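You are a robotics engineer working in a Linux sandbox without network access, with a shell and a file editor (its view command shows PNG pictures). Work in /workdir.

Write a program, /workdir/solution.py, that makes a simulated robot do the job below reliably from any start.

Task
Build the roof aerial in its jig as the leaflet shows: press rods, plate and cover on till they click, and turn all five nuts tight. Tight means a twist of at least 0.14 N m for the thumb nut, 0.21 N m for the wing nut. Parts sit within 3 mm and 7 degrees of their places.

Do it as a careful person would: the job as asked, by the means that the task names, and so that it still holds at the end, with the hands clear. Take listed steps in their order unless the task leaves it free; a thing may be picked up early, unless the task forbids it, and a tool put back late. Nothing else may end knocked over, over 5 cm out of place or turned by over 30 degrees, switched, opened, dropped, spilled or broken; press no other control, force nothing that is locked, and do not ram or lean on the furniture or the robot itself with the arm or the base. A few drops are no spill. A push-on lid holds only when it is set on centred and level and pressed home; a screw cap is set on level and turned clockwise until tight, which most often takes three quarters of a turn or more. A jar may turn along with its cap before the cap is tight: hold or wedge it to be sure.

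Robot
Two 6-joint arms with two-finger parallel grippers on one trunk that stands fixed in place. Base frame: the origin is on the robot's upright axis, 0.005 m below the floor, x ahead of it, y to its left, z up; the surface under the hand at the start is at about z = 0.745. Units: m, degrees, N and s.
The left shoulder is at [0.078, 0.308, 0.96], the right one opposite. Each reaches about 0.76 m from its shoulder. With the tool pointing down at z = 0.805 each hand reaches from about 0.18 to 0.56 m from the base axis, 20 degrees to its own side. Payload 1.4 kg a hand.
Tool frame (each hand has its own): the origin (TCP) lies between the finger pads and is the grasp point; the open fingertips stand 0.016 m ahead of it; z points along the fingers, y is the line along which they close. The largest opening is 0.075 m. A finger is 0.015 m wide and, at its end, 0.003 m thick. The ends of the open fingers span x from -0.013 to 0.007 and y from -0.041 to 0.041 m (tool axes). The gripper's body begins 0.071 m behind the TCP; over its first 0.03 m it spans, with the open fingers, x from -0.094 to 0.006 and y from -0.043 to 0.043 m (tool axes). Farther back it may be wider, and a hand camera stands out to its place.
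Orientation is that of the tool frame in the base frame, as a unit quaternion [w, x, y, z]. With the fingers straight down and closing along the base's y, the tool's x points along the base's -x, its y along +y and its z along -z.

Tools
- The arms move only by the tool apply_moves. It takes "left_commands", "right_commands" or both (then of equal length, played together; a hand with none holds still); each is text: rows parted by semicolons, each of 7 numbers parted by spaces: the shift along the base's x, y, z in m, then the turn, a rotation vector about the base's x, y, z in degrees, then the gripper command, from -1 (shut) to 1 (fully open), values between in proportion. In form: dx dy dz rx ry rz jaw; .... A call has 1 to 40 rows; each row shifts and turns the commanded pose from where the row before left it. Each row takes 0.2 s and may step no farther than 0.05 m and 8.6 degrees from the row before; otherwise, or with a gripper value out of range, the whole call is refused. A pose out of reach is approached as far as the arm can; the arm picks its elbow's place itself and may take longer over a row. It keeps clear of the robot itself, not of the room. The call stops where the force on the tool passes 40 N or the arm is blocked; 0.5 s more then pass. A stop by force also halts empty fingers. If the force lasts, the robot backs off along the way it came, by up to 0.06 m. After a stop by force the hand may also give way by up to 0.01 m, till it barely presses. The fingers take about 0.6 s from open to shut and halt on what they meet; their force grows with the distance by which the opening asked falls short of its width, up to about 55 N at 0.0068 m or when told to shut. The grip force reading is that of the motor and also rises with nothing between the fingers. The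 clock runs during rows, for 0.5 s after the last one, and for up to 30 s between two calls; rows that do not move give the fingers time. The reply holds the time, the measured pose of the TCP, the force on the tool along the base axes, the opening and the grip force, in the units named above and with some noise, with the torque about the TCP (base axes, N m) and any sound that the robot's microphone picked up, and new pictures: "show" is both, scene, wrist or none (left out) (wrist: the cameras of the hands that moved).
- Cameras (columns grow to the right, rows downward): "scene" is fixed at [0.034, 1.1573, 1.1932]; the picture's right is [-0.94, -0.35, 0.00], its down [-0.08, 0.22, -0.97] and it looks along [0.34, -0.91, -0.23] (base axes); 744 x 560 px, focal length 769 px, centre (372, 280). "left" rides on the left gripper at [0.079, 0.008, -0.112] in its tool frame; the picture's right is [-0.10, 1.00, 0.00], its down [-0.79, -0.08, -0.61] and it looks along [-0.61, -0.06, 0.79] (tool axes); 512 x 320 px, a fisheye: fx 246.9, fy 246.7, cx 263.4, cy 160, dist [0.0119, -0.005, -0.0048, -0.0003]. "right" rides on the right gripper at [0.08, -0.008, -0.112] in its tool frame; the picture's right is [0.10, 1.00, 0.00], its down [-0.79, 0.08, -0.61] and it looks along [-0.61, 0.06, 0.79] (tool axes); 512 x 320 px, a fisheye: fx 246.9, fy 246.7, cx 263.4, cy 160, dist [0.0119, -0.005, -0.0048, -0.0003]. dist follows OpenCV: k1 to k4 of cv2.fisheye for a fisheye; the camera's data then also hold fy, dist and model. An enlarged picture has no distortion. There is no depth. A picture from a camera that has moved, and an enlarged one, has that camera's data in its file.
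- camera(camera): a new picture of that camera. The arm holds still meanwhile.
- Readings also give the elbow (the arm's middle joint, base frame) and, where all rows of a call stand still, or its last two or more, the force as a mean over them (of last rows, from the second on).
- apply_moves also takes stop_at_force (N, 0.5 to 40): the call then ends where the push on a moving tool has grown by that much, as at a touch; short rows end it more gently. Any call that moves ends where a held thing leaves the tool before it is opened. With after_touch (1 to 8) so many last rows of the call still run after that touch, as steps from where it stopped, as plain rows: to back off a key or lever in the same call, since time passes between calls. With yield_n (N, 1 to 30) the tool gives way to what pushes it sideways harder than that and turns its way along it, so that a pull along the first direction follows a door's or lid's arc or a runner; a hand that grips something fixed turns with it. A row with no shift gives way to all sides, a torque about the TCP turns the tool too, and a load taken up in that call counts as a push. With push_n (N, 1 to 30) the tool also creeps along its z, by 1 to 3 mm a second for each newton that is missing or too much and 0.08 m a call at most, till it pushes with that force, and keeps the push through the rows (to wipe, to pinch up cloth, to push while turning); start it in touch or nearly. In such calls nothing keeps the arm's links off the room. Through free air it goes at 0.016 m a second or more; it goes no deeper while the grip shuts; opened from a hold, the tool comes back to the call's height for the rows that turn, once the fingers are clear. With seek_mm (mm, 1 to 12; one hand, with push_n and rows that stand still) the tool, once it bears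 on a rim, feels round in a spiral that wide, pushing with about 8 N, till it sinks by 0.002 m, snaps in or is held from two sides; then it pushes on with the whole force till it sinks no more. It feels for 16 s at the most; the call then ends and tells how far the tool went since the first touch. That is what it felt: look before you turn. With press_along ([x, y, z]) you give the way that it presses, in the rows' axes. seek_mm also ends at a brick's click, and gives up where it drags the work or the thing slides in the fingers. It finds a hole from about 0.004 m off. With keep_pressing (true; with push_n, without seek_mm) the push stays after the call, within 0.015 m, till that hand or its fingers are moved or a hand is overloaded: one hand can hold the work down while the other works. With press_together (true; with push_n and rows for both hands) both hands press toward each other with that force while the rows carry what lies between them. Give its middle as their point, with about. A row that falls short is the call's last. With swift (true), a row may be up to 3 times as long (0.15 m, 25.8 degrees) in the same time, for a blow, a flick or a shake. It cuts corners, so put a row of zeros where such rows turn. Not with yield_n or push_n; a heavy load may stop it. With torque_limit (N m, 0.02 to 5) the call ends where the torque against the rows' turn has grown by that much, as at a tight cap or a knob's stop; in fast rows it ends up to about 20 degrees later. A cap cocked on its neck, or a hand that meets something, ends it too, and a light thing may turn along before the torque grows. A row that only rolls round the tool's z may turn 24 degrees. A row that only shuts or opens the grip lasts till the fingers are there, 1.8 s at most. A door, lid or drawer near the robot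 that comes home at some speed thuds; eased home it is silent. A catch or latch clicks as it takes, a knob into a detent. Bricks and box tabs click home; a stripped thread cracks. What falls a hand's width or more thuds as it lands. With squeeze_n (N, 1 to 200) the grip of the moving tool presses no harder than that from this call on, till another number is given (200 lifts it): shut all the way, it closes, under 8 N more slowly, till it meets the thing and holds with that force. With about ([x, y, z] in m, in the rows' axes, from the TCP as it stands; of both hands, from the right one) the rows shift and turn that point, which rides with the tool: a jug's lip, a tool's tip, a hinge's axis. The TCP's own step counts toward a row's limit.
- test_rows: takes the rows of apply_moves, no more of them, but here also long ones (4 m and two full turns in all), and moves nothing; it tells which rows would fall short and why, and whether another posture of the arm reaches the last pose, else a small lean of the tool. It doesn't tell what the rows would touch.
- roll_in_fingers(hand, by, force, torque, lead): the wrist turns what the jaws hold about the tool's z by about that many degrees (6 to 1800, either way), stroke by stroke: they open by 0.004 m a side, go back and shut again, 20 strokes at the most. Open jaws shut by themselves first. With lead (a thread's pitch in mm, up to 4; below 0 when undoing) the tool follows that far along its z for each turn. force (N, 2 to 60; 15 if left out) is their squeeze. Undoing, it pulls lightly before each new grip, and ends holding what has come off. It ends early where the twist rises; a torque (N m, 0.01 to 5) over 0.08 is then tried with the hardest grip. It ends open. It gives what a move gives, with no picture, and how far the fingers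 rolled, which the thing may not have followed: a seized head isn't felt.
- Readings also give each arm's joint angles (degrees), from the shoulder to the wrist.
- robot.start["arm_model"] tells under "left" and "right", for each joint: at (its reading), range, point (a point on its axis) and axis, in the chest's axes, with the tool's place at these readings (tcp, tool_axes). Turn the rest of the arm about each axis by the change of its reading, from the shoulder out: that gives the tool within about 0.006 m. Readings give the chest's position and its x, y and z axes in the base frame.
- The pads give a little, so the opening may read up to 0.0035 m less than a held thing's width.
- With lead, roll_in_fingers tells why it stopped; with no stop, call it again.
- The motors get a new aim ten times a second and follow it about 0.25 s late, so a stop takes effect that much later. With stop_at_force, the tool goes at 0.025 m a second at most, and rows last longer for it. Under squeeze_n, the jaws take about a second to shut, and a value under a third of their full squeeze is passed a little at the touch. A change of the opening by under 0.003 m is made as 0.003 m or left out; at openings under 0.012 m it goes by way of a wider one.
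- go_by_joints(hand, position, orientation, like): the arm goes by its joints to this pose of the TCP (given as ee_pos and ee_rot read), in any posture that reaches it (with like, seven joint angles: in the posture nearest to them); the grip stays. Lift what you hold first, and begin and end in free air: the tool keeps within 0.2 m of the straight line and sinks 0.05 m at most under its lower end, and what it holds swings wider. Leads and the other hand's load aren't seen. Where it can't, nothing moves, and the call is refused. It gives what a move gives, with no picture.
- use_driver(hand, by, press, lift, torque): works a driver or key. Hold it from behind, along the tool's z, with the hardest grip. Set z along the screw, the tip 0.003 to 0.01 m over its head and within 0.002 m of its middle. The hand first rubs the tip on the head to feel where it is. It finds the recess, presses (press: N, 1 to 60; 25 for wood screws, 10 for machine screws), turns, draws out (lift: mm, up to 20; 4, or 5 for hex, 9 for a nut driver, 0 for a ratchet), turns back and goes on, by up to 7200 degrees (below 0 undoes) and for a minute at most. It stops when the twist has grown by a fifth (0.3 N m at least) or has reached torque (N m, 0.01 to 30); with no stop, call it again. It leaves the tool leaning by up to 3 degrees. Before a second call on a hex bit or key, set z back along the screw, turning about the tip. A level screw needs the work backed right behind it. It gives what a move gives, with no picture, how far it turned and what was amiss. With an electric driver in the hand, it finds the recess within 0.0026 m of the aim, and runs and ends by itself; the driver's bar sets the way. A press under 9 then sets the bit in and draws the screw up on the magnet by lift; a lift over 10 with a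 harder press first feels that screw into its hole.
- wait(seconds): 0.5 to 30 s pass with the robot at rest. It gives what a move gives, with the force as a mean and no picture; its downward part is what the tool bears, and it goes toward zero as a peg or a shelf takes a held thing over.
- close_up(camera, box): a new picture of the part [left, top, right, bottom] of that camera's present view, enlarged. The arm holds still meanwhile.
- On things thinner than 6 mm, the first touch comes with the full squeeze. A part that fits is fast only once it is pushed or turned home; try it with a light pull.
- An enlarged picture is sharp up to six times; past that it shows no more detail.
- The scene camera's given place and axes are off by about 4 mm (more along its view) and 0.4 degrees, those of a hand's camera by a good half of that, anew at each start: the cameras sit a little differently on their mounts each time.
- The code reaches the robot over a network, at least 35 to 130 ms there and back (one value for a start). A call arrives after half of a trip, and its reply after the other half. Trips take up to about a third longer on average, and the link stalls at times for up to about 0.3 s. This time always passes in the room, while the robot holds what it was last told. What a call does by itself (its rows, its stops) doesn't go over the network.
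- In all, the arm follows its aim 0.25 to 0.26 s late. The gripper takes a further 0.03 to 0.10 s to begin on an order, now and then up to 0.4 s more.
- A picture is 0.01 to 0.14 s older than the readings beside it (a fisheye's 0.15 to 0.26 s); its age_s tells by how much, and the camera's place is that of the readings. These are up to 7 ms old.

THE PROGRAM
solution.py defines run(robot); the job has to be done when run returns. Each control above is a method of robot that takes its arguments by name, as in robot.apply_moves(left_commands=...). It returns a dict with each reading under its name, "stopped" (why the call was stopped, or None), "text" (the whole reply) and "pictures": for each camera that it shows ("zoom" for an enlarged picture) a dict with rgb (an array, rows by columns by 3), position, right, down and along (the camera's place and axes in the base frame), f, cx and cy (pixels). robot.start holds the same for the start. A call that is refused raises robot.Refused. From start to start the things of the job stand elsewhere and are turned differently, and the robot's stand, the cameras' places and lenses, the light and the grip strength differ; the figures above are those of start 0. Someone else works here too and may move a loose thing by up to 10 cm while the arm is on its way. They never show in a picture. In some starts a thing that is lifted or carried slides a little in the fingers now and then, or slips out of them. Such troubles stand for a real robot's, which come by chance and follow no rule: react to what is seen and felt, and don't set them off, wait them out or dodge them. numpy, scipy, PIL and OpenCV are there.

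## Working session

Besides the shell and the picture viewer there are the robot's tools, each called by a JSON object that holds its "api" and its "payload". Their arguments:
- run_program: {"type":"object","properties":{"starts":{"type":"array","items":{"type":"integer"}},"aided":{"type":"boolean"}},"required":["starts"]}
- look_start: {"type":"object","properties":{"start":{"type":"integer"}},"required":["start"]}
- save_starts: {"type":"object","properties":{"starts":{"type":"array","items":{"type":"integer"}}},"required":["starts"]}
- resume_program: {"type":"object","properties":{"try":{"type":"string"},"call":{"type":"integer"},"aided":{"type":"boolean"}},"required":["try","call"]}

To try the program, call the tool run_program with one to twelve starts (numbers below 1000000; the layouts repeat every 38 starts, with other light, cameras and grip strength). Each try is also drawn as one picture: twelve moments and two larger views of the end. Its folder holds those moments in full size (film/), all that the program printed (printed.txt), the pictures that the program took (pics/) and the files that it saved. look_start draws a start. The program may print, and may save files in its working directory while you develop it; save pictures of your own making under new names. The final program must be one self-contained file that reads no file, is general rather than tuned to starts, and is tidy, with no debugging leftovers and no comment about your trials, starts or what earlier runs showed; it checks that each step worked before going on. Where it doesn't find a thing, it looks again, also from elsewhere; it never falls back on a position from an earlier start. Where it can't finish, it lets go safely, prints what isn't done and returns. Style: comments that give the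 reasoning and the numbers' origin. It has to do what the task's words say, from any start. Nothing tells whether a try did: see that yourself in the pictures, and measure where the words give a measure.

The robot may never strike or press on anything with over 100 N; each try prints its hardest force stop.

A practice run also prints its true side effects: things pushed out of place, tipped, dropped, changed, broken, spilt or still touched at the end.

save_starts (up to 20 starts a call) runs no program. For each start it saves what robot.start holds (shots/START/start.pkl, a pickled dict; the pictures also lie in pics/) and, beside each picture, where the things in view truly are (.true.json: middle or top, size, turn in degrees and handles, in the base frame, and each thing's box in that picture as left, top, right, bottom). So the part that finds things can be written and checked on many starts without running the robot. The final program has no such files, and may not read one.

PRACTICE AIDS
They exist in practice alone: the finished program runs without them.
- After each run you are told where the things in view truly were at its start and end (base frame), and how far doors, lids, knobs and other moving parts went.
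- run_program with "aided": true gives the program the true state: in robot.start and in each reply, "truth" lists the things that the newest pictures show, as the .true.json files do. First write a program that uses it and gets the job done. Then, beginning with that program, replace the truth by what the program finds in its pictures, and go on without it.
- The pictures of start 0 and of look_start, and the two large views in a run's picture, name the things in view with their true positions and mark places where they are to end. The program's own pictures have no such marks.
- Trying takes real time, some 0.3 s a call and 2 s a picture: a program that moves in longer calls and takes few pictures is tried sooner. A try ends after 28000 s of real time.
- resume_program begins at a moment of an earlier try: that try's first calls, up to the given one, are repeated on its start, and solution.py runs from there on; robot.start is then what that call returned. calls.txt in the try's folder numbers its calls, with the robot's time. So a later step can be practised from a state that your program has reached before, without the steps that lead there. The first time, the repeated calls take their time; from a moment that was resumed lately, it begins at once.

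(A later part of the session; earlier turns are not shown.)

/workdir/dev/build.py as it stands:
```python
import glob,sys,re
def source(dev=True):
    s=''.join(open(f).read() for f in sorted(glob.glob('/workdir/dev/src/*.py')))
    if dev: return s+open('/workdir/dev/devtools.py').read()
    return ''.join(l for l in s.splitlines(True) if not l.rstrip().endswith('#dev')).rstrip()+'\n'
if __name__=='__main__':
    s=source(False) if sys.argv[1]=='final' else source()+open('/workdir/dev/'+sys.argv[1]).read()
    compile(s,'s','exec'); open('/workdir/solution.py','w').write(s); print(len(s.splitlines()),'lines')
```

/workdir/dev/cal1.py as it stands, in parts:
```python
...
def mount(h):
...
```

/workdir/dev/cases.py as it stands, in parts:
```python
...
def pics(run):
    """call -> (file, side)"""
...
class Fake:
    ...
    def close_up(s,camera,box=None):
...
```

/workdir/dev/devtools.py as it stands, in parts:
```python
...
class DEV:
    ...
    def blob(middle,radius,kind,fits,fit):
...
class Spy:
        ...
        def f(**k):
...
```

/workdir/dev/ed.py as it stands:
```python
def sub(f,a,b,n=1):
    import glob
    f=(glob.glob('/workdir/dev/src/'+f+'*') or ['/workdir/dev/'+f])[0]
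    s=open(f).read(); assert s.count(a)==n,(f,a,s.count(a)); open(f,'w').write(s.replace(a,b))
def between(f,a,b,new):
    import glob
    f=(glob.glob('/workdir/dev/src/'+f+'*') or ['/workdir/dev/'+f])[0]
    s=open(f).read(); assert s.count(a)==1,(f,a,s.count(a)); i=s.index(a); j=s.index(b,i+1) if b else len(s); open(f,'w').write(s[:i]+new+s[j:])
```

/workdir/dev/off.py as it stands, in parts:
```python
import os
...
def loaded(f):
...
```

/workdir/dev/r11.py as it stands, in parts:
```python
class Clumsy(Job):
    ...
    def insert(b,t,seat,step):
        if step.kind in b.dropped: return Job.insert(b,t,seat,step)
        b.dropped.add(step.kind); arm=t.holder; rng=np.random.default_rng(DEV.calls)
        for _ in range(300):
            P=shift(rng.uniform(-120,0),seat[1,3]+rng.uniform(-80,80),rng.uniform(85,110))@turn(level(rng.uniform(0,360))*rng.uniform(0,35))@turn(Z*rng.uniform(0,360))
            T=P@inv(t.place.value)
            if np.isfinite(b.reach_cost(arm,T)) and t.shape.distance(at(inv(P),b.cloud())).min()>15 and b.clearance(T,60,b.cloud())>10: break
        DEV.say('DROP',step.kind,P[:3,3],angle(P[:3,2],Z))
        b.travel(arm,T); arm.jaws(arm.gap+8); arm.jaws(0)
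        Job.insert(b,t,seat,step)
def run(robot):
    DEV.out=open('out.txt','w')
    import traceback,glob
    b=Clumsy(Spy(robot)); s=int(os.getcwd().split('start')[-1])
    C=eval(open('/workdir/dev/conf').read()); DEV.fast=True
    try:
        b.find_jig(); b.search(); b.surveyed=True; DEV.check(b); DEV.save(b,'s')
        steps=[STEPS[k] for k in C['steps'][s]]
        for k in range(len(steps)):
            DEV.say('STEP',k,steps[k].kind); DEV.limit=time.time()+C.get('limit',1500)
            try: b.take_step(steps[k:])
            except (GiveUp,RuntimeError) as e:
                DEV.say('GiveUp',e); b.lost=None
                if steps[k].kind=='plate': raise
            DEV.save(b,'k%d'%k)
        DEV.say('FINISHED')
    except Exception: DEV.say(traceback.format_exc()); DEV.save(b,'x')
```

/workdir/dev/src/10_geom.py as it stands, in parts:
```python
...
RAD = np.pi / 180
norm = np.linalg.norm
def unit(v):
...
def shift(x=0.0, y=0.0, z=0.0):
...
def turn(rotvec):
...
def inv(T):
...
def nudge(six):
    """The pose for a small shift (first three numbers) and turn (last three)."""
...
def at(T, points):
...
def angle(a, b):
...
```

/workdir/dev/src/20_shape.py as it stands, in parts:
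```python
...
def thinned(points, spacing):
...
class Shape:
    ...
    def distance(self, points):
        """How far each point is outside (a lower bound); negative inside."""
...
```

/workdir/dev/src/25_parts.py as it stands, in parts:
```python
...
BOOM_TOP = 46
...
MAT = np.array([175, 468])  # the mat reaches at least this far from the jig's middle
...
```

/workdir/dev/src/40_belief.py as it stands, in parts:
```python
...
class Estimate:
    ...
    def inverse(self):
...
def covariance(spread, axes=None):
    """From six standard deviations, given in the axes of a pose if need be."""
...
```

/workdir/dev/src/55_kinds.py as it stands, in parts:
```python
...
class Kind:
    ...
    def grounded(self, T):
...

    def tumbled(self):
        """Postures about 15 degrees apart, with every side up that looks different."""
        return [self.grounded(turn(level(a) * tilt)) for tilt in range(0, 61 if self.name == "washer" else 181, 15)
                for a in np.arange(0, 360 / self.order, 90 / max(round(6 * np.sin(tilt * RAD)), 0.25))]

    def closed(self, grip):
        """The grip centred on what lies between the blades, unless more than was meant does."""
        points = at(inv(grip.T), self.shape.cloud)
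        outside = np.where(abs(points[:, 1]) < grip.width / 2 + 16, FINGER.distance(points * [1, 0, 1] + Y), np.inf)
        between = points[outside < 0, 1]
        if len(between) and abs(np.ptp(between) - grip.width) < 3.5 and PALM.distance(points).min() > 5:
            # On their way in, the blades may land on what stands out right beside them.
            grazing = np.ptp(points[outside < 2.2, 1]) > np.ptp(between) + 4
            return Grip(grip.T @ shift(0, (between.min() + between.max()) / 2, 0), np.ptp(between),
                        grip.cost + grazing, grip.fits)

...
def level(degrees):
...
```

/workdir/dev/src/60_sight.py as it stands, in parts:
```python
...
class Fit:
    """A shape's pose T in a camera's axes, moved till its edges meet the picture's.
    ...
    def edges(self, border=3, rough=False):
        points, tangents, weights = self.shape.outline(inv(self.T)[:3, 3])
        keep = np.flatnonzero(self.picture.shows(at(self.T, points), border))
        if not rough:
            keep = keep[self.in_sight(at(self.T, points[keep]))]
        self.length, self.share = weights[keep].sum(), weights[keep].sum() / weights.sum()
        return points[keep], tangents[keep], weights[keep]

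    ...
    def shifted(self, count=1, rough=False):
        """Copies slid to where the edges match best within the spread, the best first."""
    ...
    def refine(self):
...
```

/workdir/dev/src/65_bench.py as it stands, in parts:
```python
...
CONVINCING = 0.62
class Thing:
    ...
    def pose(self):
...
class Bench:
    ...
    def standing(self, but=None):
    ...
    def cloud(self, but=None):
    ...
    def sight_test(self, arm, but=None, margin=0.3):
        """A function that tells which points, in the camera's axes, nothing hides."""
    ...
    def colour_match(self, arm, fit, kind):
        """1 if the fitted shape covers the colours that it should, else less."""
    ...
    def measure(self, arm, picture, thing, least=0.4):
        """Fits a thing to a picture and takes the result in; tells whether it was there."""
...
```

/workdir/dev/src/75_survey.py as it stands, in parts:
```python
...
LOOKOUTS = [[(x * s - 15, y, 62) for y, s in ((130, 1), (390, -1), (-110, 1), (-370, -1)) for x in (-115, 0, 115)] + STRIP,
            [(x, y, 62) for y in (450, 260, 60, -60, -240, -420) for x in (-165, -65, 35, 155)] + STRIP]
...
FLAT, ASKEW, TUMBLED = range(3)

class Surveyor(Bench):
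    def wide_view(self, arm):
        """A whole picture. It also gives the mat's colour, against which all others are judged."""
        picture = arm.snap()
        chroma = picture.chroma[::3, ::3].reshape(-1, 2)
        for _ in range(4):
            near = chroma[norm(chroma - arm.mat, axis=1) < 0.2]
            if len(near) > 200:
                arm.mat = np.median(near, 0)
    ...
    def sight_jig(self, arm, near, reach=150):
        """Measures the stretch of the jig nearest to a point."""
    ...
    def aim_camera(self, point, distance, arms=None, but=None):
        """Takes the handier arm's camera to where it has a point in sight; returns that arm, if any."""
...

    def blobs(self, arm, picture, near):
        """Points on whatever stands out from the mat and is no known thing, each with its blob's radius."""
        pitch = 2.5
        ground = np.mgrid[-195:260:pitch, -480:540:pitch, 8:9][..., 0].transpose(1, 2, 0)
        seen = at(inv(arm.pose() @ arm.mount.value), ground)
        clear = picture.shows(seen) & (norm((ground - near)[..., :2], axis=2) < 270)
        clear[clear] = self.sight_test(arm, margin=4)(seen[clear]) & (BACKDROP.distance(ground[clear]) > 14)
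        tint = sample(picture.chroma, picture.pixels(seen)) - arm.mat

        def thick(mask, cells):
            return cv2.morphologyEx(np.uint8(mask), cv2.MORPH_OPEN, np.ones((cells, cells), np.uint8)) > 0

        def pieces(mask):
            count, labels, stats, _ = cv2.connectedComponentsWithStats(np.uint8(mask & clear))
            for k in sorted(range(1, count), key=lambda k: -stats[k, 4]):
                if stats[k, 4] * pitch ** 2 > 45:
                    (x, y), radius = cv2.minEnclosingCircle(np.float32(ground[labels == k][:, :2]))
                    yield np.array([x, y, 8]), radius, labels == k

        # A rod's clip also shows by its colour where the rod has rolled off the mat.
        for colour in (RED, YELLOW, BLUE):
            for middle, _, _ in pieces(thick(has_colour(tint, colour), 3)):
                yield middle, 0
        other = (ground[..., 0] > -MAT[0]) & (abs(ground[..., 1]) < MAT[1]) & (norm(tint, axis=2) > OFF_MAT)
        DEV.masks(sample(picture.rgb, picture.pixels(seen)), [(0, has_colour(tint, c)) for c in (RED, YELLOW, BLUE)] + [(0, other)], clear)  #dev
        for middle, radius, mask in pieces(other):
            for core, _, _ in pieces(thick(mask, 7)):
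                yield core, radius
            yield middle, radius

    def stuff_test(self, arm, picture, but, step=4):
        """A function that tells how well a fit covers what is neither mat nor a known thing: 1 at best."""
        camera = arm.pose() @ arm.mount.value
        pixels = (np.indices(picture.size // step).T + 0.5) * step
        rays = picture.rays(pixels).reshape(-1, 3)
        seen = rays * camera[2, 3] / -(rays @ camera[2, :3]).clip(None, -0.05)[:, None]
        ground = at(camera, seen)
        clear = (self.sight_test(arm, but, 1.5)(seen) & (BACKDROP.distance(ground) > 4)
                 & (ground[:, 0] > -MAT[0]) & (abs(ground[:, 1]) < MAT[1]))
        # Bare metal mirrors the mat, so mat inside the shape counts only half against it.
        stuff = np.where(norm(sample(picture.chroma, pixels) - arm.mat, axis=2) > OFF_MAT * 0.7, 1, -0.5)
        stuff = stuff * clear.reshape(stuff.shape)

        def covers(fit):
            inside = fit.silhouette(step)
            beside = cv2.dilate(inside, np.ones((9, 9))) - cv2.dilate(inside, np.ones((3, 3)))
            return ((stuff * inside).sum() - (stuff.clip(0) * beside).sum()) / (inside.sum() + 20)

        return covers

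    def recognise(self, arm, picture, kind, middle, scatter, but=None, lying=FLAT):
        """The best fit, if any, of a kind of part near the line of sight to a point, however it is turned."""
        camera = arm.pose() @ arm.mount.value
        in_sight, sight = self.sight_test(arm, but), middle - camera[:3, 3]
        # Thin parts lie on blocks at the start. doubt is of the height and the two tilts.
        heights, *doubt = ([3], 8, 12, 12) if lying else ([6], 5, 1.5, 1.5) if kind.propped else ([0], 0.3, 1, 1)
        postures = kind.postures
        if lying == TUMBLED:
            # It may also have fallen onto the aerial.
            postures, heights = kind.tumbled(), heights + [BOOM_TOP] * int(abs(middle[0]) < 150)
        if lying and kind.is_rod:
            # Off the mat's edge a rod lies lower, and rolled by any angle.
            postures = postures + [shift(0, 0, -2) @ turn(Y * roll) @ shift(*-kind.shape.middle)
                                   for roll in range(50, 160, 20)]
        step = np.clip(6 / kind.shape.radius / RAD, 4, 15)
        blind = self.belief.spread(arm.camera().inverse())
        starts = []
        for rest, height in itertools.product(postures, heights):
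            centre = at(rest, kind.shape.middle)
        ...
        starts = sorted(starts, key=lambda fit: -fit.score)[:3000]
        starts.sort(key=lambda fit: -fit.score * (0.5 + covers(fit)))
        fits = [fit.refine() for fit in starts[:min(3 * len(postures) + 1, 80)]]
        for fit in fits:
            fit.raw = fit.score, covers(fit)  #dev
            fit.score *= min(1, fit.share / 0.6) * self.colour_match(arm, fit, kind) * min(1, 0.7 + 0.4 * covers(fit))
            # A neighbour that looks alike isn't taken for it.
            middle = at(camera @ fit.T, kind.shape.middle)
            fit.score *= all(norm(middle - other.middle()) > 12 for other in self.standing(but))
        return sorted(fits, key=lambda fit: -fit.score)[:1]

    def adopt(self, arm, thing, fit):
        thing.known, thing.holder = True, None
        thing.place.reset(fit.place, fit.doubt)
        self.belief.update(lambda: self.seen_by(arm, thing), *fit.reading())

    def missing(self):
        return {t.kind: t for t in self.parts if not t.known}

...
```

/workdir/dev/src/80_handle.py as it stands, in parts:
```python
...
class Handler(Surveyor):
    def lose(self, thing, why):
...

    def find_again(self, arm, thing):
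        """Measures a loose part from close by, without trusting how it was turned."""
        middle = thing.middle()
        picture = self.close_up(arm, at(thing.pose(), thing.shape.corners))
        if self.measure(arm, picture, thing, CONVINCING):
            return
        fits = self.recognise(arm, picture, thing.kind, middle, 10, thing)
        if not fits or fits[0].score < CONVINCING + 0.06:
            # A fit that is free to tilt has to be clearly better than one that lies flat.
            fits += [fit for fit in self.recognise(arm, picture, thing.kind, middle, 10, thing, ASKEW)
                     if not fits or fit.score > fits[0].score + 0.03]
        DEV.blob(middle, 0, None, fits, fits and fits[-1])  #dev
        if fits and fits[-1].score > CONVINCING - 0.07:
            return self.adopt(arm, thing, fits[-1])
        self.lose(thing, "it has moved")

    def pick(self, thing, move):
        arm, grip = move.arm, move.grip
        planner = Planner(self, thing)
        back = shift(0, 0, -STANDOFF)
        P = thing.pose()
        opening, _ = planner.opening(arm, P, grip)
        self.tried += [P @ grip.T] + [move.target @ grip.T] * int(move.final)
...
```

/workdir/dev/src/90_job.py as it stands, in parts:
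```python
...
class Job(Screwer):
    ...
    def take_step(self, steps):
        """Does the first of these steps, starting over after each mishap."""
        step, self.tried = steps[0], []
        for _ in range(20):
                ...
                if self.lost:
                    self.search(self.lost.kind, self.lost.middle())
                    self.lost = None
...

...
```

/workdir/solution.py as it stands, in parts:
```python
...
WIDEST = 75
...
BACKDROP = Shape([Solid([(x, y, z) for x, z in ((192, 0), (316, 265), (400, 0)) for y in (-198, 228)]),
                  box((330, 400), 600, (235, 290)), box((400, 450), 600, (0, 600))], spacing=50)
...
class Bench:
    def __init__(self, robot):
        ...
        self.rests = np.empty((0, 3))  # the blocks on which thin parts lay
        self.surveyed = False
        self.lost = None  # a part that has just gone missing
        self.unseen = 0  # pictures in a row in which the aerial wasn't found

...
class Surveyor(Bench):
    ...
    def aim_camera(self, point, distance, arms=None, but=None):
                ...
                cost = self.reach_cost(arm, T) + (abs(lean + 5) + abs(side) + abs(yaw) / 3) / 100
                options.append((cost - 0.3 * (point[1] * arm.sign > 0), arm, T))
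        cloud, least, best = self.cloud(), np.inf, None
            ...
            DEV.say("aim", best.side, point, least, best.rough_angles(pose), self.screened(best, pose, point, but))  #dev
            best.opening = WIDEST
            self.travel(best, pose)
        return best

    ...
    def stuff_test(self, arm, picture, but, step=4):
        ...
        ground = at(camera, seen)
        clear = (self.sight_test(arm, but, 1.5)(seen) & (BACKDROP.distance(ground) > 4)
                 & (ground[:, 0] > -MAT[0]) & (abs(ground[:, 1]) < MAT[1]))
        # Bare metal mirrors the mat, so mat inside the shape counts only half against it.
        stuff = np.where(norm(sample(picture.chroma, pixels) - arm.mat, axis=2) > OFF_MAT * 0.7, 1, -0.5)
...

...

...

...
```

View /workdir/dev/m.png

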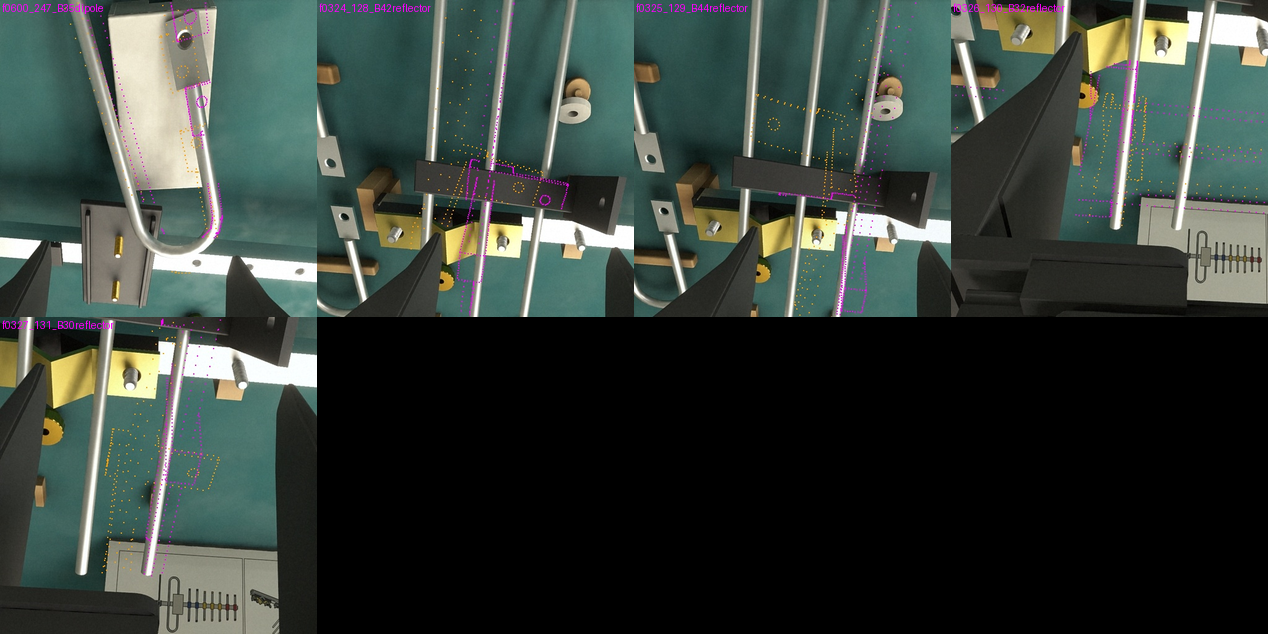

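```bash
cd /workdir/dev; grep -n "def thinned" -A8 src/*.py | cut -d- -f3- ; cat > e.py <<'E'
from ed import *
between('55','    def tumbled(self','    def closed','''    def tumbled(self):
        """Postures about 15 degrees apart, with every side up that looks different, but no long thing on end."""
        postures = [self.grounded(turn(level(a) * tilt))
                    for tilt in range(0, {"washer": 60, "cover": 90}.get(self.name, 180) + 1, 15)
                    for a in np.arange(0, 360 / self.order, 90 / max(round(6 * np.sin(tilt * RAD)), 0.25))]
        return [T for T in postures if at(T, self.shape.middle)[2] < self.shape.middle[2] + 42]

''')
between('75','    def blobs(self','        pitch = 2.5','''    def blobs(self, arm, picture, near, spacing=np.inf):
        """Points on whatever stands out from the mat and is no known thing, each with its blob's radius."""
''')
sub('75','''            yield middle, radius

''','''            yield middle, radius
            if radius > 1.5 * spacing:
                yield from zip(thinned(ground[mask], spacing / 2), itertools.repeat(radius))

''')
sub('75','''        stuff = stuff * clear.reshape(stuff.shape)

''','''        clear = clear.reshape(stuff.shape)

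''')
sub('75','''            return ((stuff * inside).sum() - (stuff.clip(0) * beside).sum()) / (inside.sum() + 20)''',
'''            return (np.where(clear, stuff, 0.5) * inside - clear * stuff.clip(0) * beside).sum() / (inside.sum() + 20)''')
sub('75','''            # It may also have fallen onto the aerial.
            postures, heights = kind.tumbled(), heights + [BOOM_TOP] * int(abs(middle[0]) < 150)
''','''            # It may also have fallen onto other things.
            beneath = others[norm(np.cross(others - middle, unit(sight)), axis=1) < kind.shape.radius + scatter]
            postures, heights = kind.tumbled(), np.arange(3, min(beneath[:, 2].max(initial=0) + 10, 70), 22)
''')
sub('75','''        postures = kind.postures
        if lying == TUMBLED''','''        postures, others = kind.postures, np.r_[self.cloud(but), self.rests]
        if lying == TUMBLED''')
sub('75','''            fit.score *= all(norm(middle - other.middle()) > 12 for other in self.standing(but))
''','''            fit.score *= all(norm(middle - other.middle()) > 12 for other in self.standing(but))
            if lying == TUMBLED:
                # It has to rest on something; a single picture tells its distance to a few mm.
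                gap = kind.shape.distance(at(inv(camera @ fit.T), others)).min()
                fit.score *= 1 if abs(min(gap, at(camera @ fit.T, kind.shape.corners)[:, 2].min() - 3)) < 9 else 0.85
''')
sub('75','''    def adopt(self''','''    def make_out(self, arm, picture, kind, middle, scatter, but=None, enough=1):
        """As recognise, in any posture. The freer a fit is to tilt, the clearer it has to be."""
        best = []
        for lying in (FLAT, ASKEW, TUMBLED):
            if not best or best[0].score < enough:
                fits = self.recognise(arm, picture, kind, middle, scatter, but, lying)
                best = fits if fits and (not best or fits[0].score > best[0].score + 0.025) else best
        DEV.blob(middle, 0, None, best, best and best[0])  #dev
        return best

    def adopt(self''')
between('75','    def missing(self',None,'''    def spot_again(self, arm, thing):
        """Measures a loose part, without trusting how it was turned; tells whether it is still there."""
        picture = self.close_up(arm, at(thing.pose(), thing.shape.corners))
        if self.measure(arm, picture, thing, CONVINCING):
            return True
        fits = self.make_out(arm, picture, thing.kind, thing.middle(), 10, thing, CONVINCING + 0.06)
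        score = max([fit.score for fit in fits] + [CONVINCING - 0.07])
        if self.measure(arm, picture, thing, score - 0.02):
            return True
        if fits and fits[0].score == score:
            self.adopt(arm, thing, fits[0])
            return True
        return False

    def missing(self):
        return {t.kind: t for t in self.parts if not t.known}

    def inspect(self, arm, wide, near, lying, skipped):
        """Tries the missing parts on each blob round a point."""
        tried = []
        while wanted := set(self.missing()) - {skipped}:
            for middle, radius in self.blobs(arm, wide, near):
                if norm((middle - near)[:2]) > 190 or any(
                        norm(middle - before) < 8 and (size or not radius) for before, size in tried):
                    continue
                tried.append((middle, radius))
                kinds = [k for k in self.kinds.values() if (k.shape.radius < 2.2 * radius + 12 if radius else k.is_rod)]
                if not wanted & set(kinds):
                    continue
                picture = self.close_up(arm, [middle], min(max(k.shape.radius for k in kinds), 1.3 * radius or 80) + 12)
                # Of the shapes that fit, the one that explains the most edge is taken. Kinds that
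                # aren't missing join in, so that one of them isn't mistaken for another.
                fits = []
                for kind in sorted(kinds, key=lambda k: k not in wanted):
                    if kind in wanted or any(f.score > CONVINCING for f in fits):
                        fits += self.recognise(arm, picture, kind, middle, 4 + kind.shape.radius / 8,
                                               lying=ASKEW if middle[1] > MAT[1] else lying)
                fit = max(fits, key=lambda f: (f.score - 0.55) * f.length, default=None)
                DEV.blob(middle, radius, None, fits, fit)  #dev
                if fit and fit.score > CONVINCING and fit.kind in wanted:
                    self.adopt(arm, self.missing()[fit.kind], fit)
                    # What was found may be the blob's neighbour.
                    tried.pop()
                    break
            else:
                return

    def hunt(self, arm, wide, near, thing):
        """Tries a lost part in every posture: on all that is unexplained round a point, and on the aerial."""
        radius, last = thing.shape.radius, thing.middle()
        spacing, tried, fits = 12 + radius / 2, [], []
        points = [middle for middle, size in self.blobs(arm, wide, near, spacing)
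                  if norm((middle - near)[:2]) < 190 and (size > radius / 4 or thing.kind.colour and not size)]
        aerial = self.cloud()
        aerial = aerial[(aerial[:, 2] > BOOM_TOP) & (norm((aerial - last)[:, :2], axis=1) < 50)]
        for group in (points, thinned(aerial, spacing) if norm((near - last)[:2]) < 130 else []):
            for point in sorted(group, key=lambda p: norm((p - last)[:2]) // 80):
                if all(norm(point - before) > spacing for before in tried) and all(f.score < 0.7 for f in fits):
                    tried.append(point)
                    picture = self.close_up(arm, [point], radius + spacing)
                    fits += self.make_out(arm, picture, thing.kind, point, spacing / 2)
        # Where it was thought to be before and wasn't, it has to show more clearly.
        camera = arm.pose() @ arm.mount.value
        for fit in sorted(fits, key=lambda fit: -fit.score):
            middle = at(camera @ fit.T, thing.shape.middle)
            if fit.score > CONVINCING + 0.02 * sum(norm((middle - T[:3, 3])[:2]) < 40 for T in self.tried):
                return self.adopt(arm, thing, fit)

    def search(self, kind=None, lost=None):
        """Looks for all missing parts or one of a kind; for one that was lost, first where it last was."""
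        def count():
            return sum(t.known for t in self.parts if t.kind is kind)

        before = count()
        rounds = [np.array(points, float) for points in LOOKOUTS]
        if lost:
            near = np.r_[lost.middle()[:2], 8]
            rounds = [[near]] * 2 + [sorted(points, key=lambda p: norm(p - near)) for points in rounds]
        for k, points in enumerate(rounds):
            for point in points:
                arm = self.missing() and count() == before and self.aim_camera(point, 220 if k % 2 else 260)
                if not arm:
                    continue
                self.sight_jig(arm, point)
                wide, knocked = self.wide_view(arm), []
                if lost and k == 0:
                    # It may have knocked its neighbours. Those that aren't found elsewhere count as covered up.
                    knocked = [t for t in self.standing() if not t.fitted and t.kind is not kind
                               and norm(t.middle() - near) < t.shape.radius + 80 and not self.spot_again(arm, t)]
                for thing in knocked:
                    thing.known = False
                self.inspect(arm, wide, point, ASKEW if k % 2 or knocked else FLAT, lost and kind)
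                for thing in knocked:
                    thing.known = True
                if lost:
                    self.hunt(arm, wide, point, lost)


''')
between('80','    def find_again(self','    def pick(self','''    def find_again(self, arm, thing):
        if not self.spot_again(arm, thing):
            self.lose(thing, "it has moved")

''')
sub('90','self.search(self.lost.kind, self.lost.middle())','self.search(self.lost.kind, self.lost)')
sub('60','weights[keep].sum() / weights.sum()','weights[keep].sum() / max(weights.sum(), 1)')
E
python e.py
cat > t64.py <<'E'
from cases import *
os.makedirs('/tmp/o',exist_ok=True); DEV.dir='/tmp/o'; DEV.out=open('/dev/null','w')
run,state,name=sys.argv[1:4]; calls=list(map(int,sys.argv[4:]))
b=loaded(run+'/state_'+state+'_*'); P=pics(run); k=b.kinds[name]
for t in b.parts:
    if t.kind is k and not t.fitted: t.known=False
for l in open('/workdir/runs/%s/out.txt'%run):
    m=re.match(r'\[(\d+) .* blob \d+ \[([^]]*)\] (\d+)',l)
    if m and int(m[1]) in calls:
        c=int(m[1]); mid=np.r_[np.array(m[2].split(),float),8]
        arm,pic=picture(b,*P[c]); cam=arm.pose()@arm.mount.value
        t0=time.time(); DEV.calls=c
        for fit in b.make_out(arm,pic,k,mid,6+k.shape.radius/4):
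            W=cam@fit.T
            print('   ',c,mid[:2],m[3],'sc %.2f len %d'%(fit.score,fit.length),fit.note,at(W,k.shape.middle),'raw %.2f cov %.2f'%fit.raw,'tilt %.0f'%angle(W[:3,2],Z),'%.1fs'%(time.time()-t0),flush=True)
E
rm -f /tmp/o/*; (timeout 570 python t64.py 044_start2 k5 dipole 600 610 617 > /tmp/a.txt 2>&1 &) ; timeout 570 python t64.py 044_start2 k5 dipole 624 732 744 > /tmp/b.txt 2>&1; sleep 10; cat /tmp/a.txt /tmp/b.txt
```

```text
src/20_shape.py:38:def thinned(points, spacing):
    return points[np.unique((points / spacing).round(), axis=0, return_index=True)[1]]


def box(x, y, z, **look):
    """Each side is given as (from, to), or as a half width about zero."""
    spans = [(-s, s) if np.isscalar(s) else s for s in (x, y, z)]
    return Solid(list(itertools.product(*spans)), **look)

    600 [-80.  12.] 58 sc 0.63 len 322 (91, 0) [-85.  -12.5  38.7] raw 0.74 cov 0.38 tilt 82 77.2s
    610 [-110.   10.] 78 sc 0.50 len 128 (91, 0) [-75.9 -85.2  86.2] raw 0.61 cov 0.32 tilt 136 88.3s
    617 [-106.  -18.] 85 sc 0.48 len 396 (93, 0) [-162.6  -30.3    4.8] raw 0.48 cov 1.00 tilt 2 85.4s
    624 [-85.  11.] 86 sc 0.76 len 442 (97, 0) [-138.5   -5.9   25.2] raw 0.76 cov 1.00 tilt 23 87.1s
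    732 [-81.   5.] 100 sc 0.61 len 426 (85, 0) [-139.   -13.4   14.8] raw 0.61 cov 1.00 tilt 0 88.8s
    744 [-81.  -2.] 78 sc 0.67 len 398 (97, 0) [-135.2  -15.3   11.5] raw 0.67 cov 1.00 tilt 15 83.0s
```

```bash
cd /workdir/dev; cat > e.py <<'E'
from ed import *
between('75','    def recognise(self','    def make_out','''    def guesses(self, kind, eye, point, scatter, lying, others):
        """Poses of a kind of part on the line of sight to a point, each with its covariance."""
        sight = point - eye
        # Thin parts lie on blocks at the start. doubt is of the height and the two tilts.
        heights, *doubt = ([3], 8, 12, 12) if lying else ([6], 5, 1.5, 1.5) if kind.propped else ([0], 0.3, 1, 1)
        postures = kind.postures
        if lying == TUMBLED:
            # It may also have fallen onto other things.
            beneath = others[norm(np.cross(others - point, unit(sight)), axis=1) < kind.shape.radius + scatter]
            postures, heights = kind.tumbled(), np.arange(3, min(beneath[:, 2].max(initial=0) + 10, 70), 22)
        if lying and kind.is_rod:
            # Off the mat's edge a rod lies lower, and rolled by any angle.
            postures = postures + [shift(0, 0, -2) @ turn(Y * roll) @ shift(*-kind.shape.middle)
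                                   for roll in range(50, 160, 20)]
        step = np.clip(6 / kind.shape.radius / RAD, 6 if lying == TUMBLED else 4, 15)
        for rest, height in itertools.product(postures, heights):
            centre = at(rest, kind.shape.middle)
            if height < 10 or centre[2] + height < 75 + kind.shape.middle[2]:
                place = eye + sight * (min(centre[2], 20) + height - eye[2]) / sight[2]
                spread = covariance([scatter, scatter, *doubt, step], inv(rest) @ shift(*centre))
                for yaw in np.arange(0, 360 / kind.order if abs(rest[2, 2]) > 0.99 else 360, step):
                    yield shift(*place[:2], height) @ turn(Z * yaw) @ shift(*-centre[:2]) @ rest, spread

    def recognise(self, arm, picture, kind, middle, scatter, but=None, lying=FLAT):
        """The best fit, if any, of a kind of part near the line of sight to a point, however it is turned."""
        camera, in_sight = arm.pose() @ arm.mount.value, self.sight_test(arm, but)
        blind, others = self.belief.spread(arm.camera().inverse()), np.r_[self.cloud(but), self.rests]
        # Among so many postures, some fit any straight edges; the outline has to fit as well.
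        covers = self.stuff_test(arm, picture, but) if lying == TUMBLED and not kind.is_rod else lambda fit: 1

        def start(P, spread):
            fit = Fit(picture, kind.shape, inv(camera) @ P, spread + covariance(blind, inv(P)), in_sight)
            fit.kind, fit.place, fit.doubt = kind, P, spread
            return fit.shifted(rough=True)

        def finish(fit):
            P = camera @ fit.refine().T
            fit.raw = fit.score, covers(fit)  #dev
            fit.score *= min(1, fit.share / 0.6) * self.colour_match(arm, fit, kind) * min(1, 0.7 + 0.4 * covers(fit))
            # A neighbour that looks alike isn't taken for it.
            fit.score *= all(norm(at(P, kind.shape.middle) - other.middle()) > 12 for other in self.standing(but))
            if lying == TUMBLED:
                # It has to rest on something; a single picture tells its distance to a few mm.
                points = at(P, kind.shape.cloud)
                lowest = points[points[:, 0] > -MAT[0] - 20, 2].min(initial=99)
                fit.score *= 1 if abs(min(kind.shape.distance(at(inv(P), others)).min(), lowest - 3)) < 9 else 0.85
            return fit

        starts = [fit for guess in self.guesses(kind, camera[:3, 3], middle, scatter, lying, others) for fit in start(*guess)]
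        starts = sorted(best_of(starts, 3000), key=lambda fit: -fit.score * (0.5 + covers(fit)))
        fits = [finish(fit) for fit in starts[:[3 * len(kind.postures) + 1, 10 + 18 * kind.is_rod, 80][lying]]]
        # The postures tried are far apart, so the best are shaken a few times to find a better one near by.
        random = np.random.default_rng(0)
        for _ in range(4 * (lying == TUMBLED)):
            fits += [finish(other) for fit in best_of(fits, 8)
                     for jolt in random.multivariate_normal(np.zeros(6), fit.doubt / 2, 5)
                     for other in start(camera @ fit.T @ nudge(jolt), fit.doubt)]
        return best_of(fits, 1)

''')
sub('75','''class Surveyor(Bench):''','''def best_of(fits, count):
    return sorted(fits, key=lambda fit: -fit.score)[:count]


class Surveyor(Bench):''')
sub('75','for fit in sorted(fits, key=lambda fit: -fit.score):','for fit in best_of(fits, 3):')
E
python e.py
rm -f /tmp/o/*; (timeout 570 python t64.py 044_start2 k5 dipole 600 610 617 > /tmp/a.txt 2>&1;  python t64.py 043_start18 s balun $(seq 94 120) >> /tmp/a.txt 2>&1) & timeout 570 python t64.py 044_start2 k5 dipole 624 732 744 > /tmp/b.txt 2>&1;  python t64.py 044_start2 k1 reflector 314 324 >> /tmp/b.txt 2>&1; wait; cat /tmp/a.txt /tmp/b.txt
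```

```text
    600 [-80.  12.] 58 sc 0.65 len 244 (91, 0) [-116.6  -23.6   35. ] raw 0.74 cov 0.47 tilt 82 54.2s
    610 [-110.   10.] 78 sc 0.55 len 337 (91, 0) [-107.8  -79.    63.8] raw 0.63 cov 0.44 tilt 144 59.1s
    617 [-106.  -18.] 85 sc 0.58 len 340 (96, 0) [-62.3  29.8  55. ] raw 0.70 cov 0.32 tilt 151 59.8s
    94 [136. 240.] 0 sc 0.71 len 243 (88, 2) [148.8 242.2   5.2] raw 0.72 cov 0.70 tilt 144 12.4s
    98 [140. 240.] 36 sc 0.75 len 307 (92, 2) [152.6 239.5  13.7] raw 0.84 cov 0.48 tilt 36 22.9s
    102 [137. 240.] 35 sc 0.72 len 288 (95, 2) [153.8 242.6  11.9] raw 0.84 cov 0.40 tilt 35 21.9s
    103 [180.  61.] 76 sc 0.69 len 307 (59, 0) [159.1  32.6  29.2] raw 0.79 cov 0.44 tilt 32 13.7s
    107 [136. 238.] 36 sc 0.73 len 299 (94, 1) [145.5 237.4  17.9] raw 0.79 cov 0.56 tilt 40 13.8s
    111 [141. 233.] 30 sc 0.77 len 300 (94, 4) [153.9 238.9  11.4] raw 0.77 cov 0.82 tilt 36 13.4s
    115 [135. 242.] 37 sc 0.73 len 305 (96, 5) [154.2 241.3  11.5] raw 0.78 cov 0.59 tilt 40 13.0s
    624 [-85.  11.] 86 sc 0.76 len 442 (97, 0) [-138.5   -5.9   25.2] raw 0.76 cov 1.00 tilt 23 61.5s
    732 [-81.   5.] 100 sc 0.66 len 428 (96, 0) [-138.   -12.3   15.1] raw 0.66 cov 1.00 tilt 15 59.0s
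    744 [-81.  -2.] 78 sc 0.70 len 395 (97, 0) [-137.   -11.3   19.3] raw 0.70 cov 1.00 tilt 17 59.1s
    314 [ -47. -220.] 73 sc 0.72 len 727 (98, 0) [ -36.9 -193.8   77.7] raw 0.76 cov 0.62 tilt 86 84.3s
    324 [ -16. -209.] 67 sc 0.77 len 597 (98, 0) [ -39.5 -187.1   76.7] raw 0.78 cov 0.72 tilt 83 74.9s
```

```bash
cd /workdir/dev; cat > e.py <<'E'
from ed import *
between('75','    def make_out','    def adopt','''    def make_out(self, arm, picture, kind, middle, scatter, but=None, enough=1):
        """As recognise, in any posture. The freer a fit is to tilt, the more edges it finds by chance."""
        fits = []
        for lying, chance in ((FLAT, 0), (ASKEW, 0.03), (TUMBLED, 0.06)):
            if all(fit.score < enough for fit in fits):
                for fit in self.recognise(arm, picture, kind, middle, scatter, but, lying):
                    fit.score -= chance
                    DEV.blob(middle, lying, None, [fit], fit)  #dev
                    fits += [fit] * int(lying != TUMBLED or fit.score > CONVINCING)
        return best_of(fits, 1)

''')
sub('75','np.where(clear, stuff, 0.5)','np.where(clear, stuff, hidden)')
sub('75','''        clear = (self.sight_test(arm, but, 1.5)(seen) & (BACKDROP.distance(ground) > 4)
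                 & (ground[:, 0] > -MAT[0]) & (abs(ground[:, 1]) < MAT[1]))
''','''        leaflet = BACKDROP.distance(ground) < 4
        clear = self.sight_test(arm, but, 1.5)(seen) & ~leaflet & (ground[:, 0] > -MAT[0]) & (abs(ground[:, 1]) < MAT[1])
''')
sub('75','''        clear = clear.reshape(stuff.shape)
''','''        # Where no mat is behind it there's no telling; but the leaflet's print would fit anything.
        clear, hidden = clear.reshape(stuff.shape), 0.5 * ~leaflet.reshape(stuff.shape)
''')
between('75','        # Where it was thought to be before','    def search','''        for fit in best_of(fits, 1):
            if fit.score > CONVINCING:
                self.adopt(arm, thing, fit)
                # A chance fit doesn't stand up to a look from elsewhere.
                arm = self.aim_camera(thing.middle(), 190 + radius / 2, but=thing) or arm
                self.sight_jig(arm, thing.middle())
                if not self.spot_again(arm, thing):
                    thing.known, thing.place.value = False, fell

''')
sub('75','''        radius, last = thing.shape.radius, thing.middle()
''','''        radius, fell, last = thing.shape.radius, thing.pose(), thing.middle()
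''')
sub('75','''                options.append((cost - 0.3''','''                cost += sum(np.exp(-(norm(at(T, arm.given_mount[:3, 3]) - eye) / 55) ** 4) for eye in self.eyes[-3:])
                options.append((cost - 0.3''')
sub('75','''            best.opening = WIDEST
''','''            best.opening = WIDEST
            self.eyes += [at(pose, best.given_mount[:3, 3])] * self.surveyed
''')
sub('65','''        self.surveyed = False
''','''        self.eyes = []  # from where things were last looked for
        self.surveyed = False
''')
sub('90','''step, self.tried = steps[0], []''','''step, self.tried, self.eyes = steps[0], [], []''')
sub('r11.py','''rng.uniform(-120,0),seat[1,3]+rng.uniform(-80,80)''','''rng.uniform(-110,0),seat[1,3]+rng.uniform(-80,80)''')
sub('r11.py','''        if step.kind in b.dropped: return''','''        if step.kind not in b.todrop: return''')
sub('r11.py','''b.dropped.add(step.kind);''','''b.todrop.remove(step.kind);''')
sub('r11.py','''DEV.fast=True''','''DEV.fast=True; b.todrop=C['drop'][s]''')
E
python e.py
echo "dict(limit=1000,steps={11:[0,2,5,7,9,10,12,14],17:[16,17,18,7,8,9,10,13]},drop={11:['short rod','medium rod','long rod','balun','thumb nut','cover','washer'],17:['wing nut','plate','dipole','thumb nut','reflector']})" > conf; python build.py r11.py; python -m pyflakes ../solution.py 2>&1 | head
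```

```text
2858 lines
python3.13: No module named pyflakes
```

```bash
cd /workdir/dev; cat conf; wc -l src/*; ls; cat build.py; ls /workdir/runs | tail -8
```

```text
dict(limit=1000,steps={11:[0,2,5,7,9,10,12,14],17:[16,17,18,7,8,9,10,13]},drop={11:['short rod','medium rod','long rod','balun','thumb nut','cover','washer'],17:['wing nut','plate','dipole','thumb nut','reflector']})
    97 src/10_geom.py
   148 src/20_shape.py
   140 src/25_parts.py
   125 src/30_view.py
    92 src/40_belief.py
   343 src/50_arm.py
   174 src/55_kinds.py
   120 src/60_sight.py
   290 src/65_bench.py
    90 src/67_path.py
   239 src/70_plan.py
   354 src/75_survey.py
   125 src/80_handle.py
   126 src/85_build.py
   139 src/87_screw.py
   136 src/90_job.py
  2738 total
D.json
D2.json
__pycache__
a.png
all.sh
build.py
c10.txt
cal1.py
cal2.py
cal3.py
cal4.py
cal5.py
cases.py
conf
devtools.py
e.py
e1.py
e2.py
e3.py
ed.py
jl.py
k1.py
k2.py
lay.py
lay2.py
lay3.py
leaf.py
lib0.py
m.png
meas.py
meas2.py
mont.py
off.py
pm.py
r1.py
r10.py
r11.py
r2.py
r3.py
r4.py
r5.py
r6.py
r7.py
r8.py
r9.py
s.sh
sfm1.py
sfm2.py
src
t1.py
t10.py
t11.py
t12.py
t13.py
t14.py
t15.py
t16.py
t17.py
t18.py
t19.py
t2.py
t20.py
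t21.py
t22.py
t23.py
t24.py
t25.py
t26.py
t27.py
t28.py
t29.py
t3.py
t30.py
t31.py
t32.py
t4.py
t40.py
t41.py
t42.py
t43.py
t44.py
t45.py
t46.py
t5.py
t50.py
t51.py
t52.py
t53.py
t54.py
t55.py
t56.py
t57.py
t58.py
t59.py
t6.py
t60.py
t61.py
t62.py
t63.py
t64.py
t7.py
t8.py
t9.py
tcol.py
tplan.py
v.sh
w.sh
import glob,sys,re
def source(dev=True):
    s=''.join(open(f).read() for f in sorted(glob.glob('/workdir/dev/src/*.py')))
    if dev: return s+open('/workdir/dev/devtools.py').read()
    return ''.join(l for l in s.splitlines(True) if not l.rstrip().endswith('#dev')).rstrip()+'\n'
if __name__=='__main__':
    s=source(False) if sys.argv[1]=='final' else source()+open('/workdir/dev/'+sys.argv[1]).read()
    compile(s,'s','exec'); open('/workdir/solution.py','w').write(s); print(len(s.splitlines()),'lines')
042_start6
042_start8
043_start0
043_start18
043_start6
043_start7
044_start2
044_start9
```

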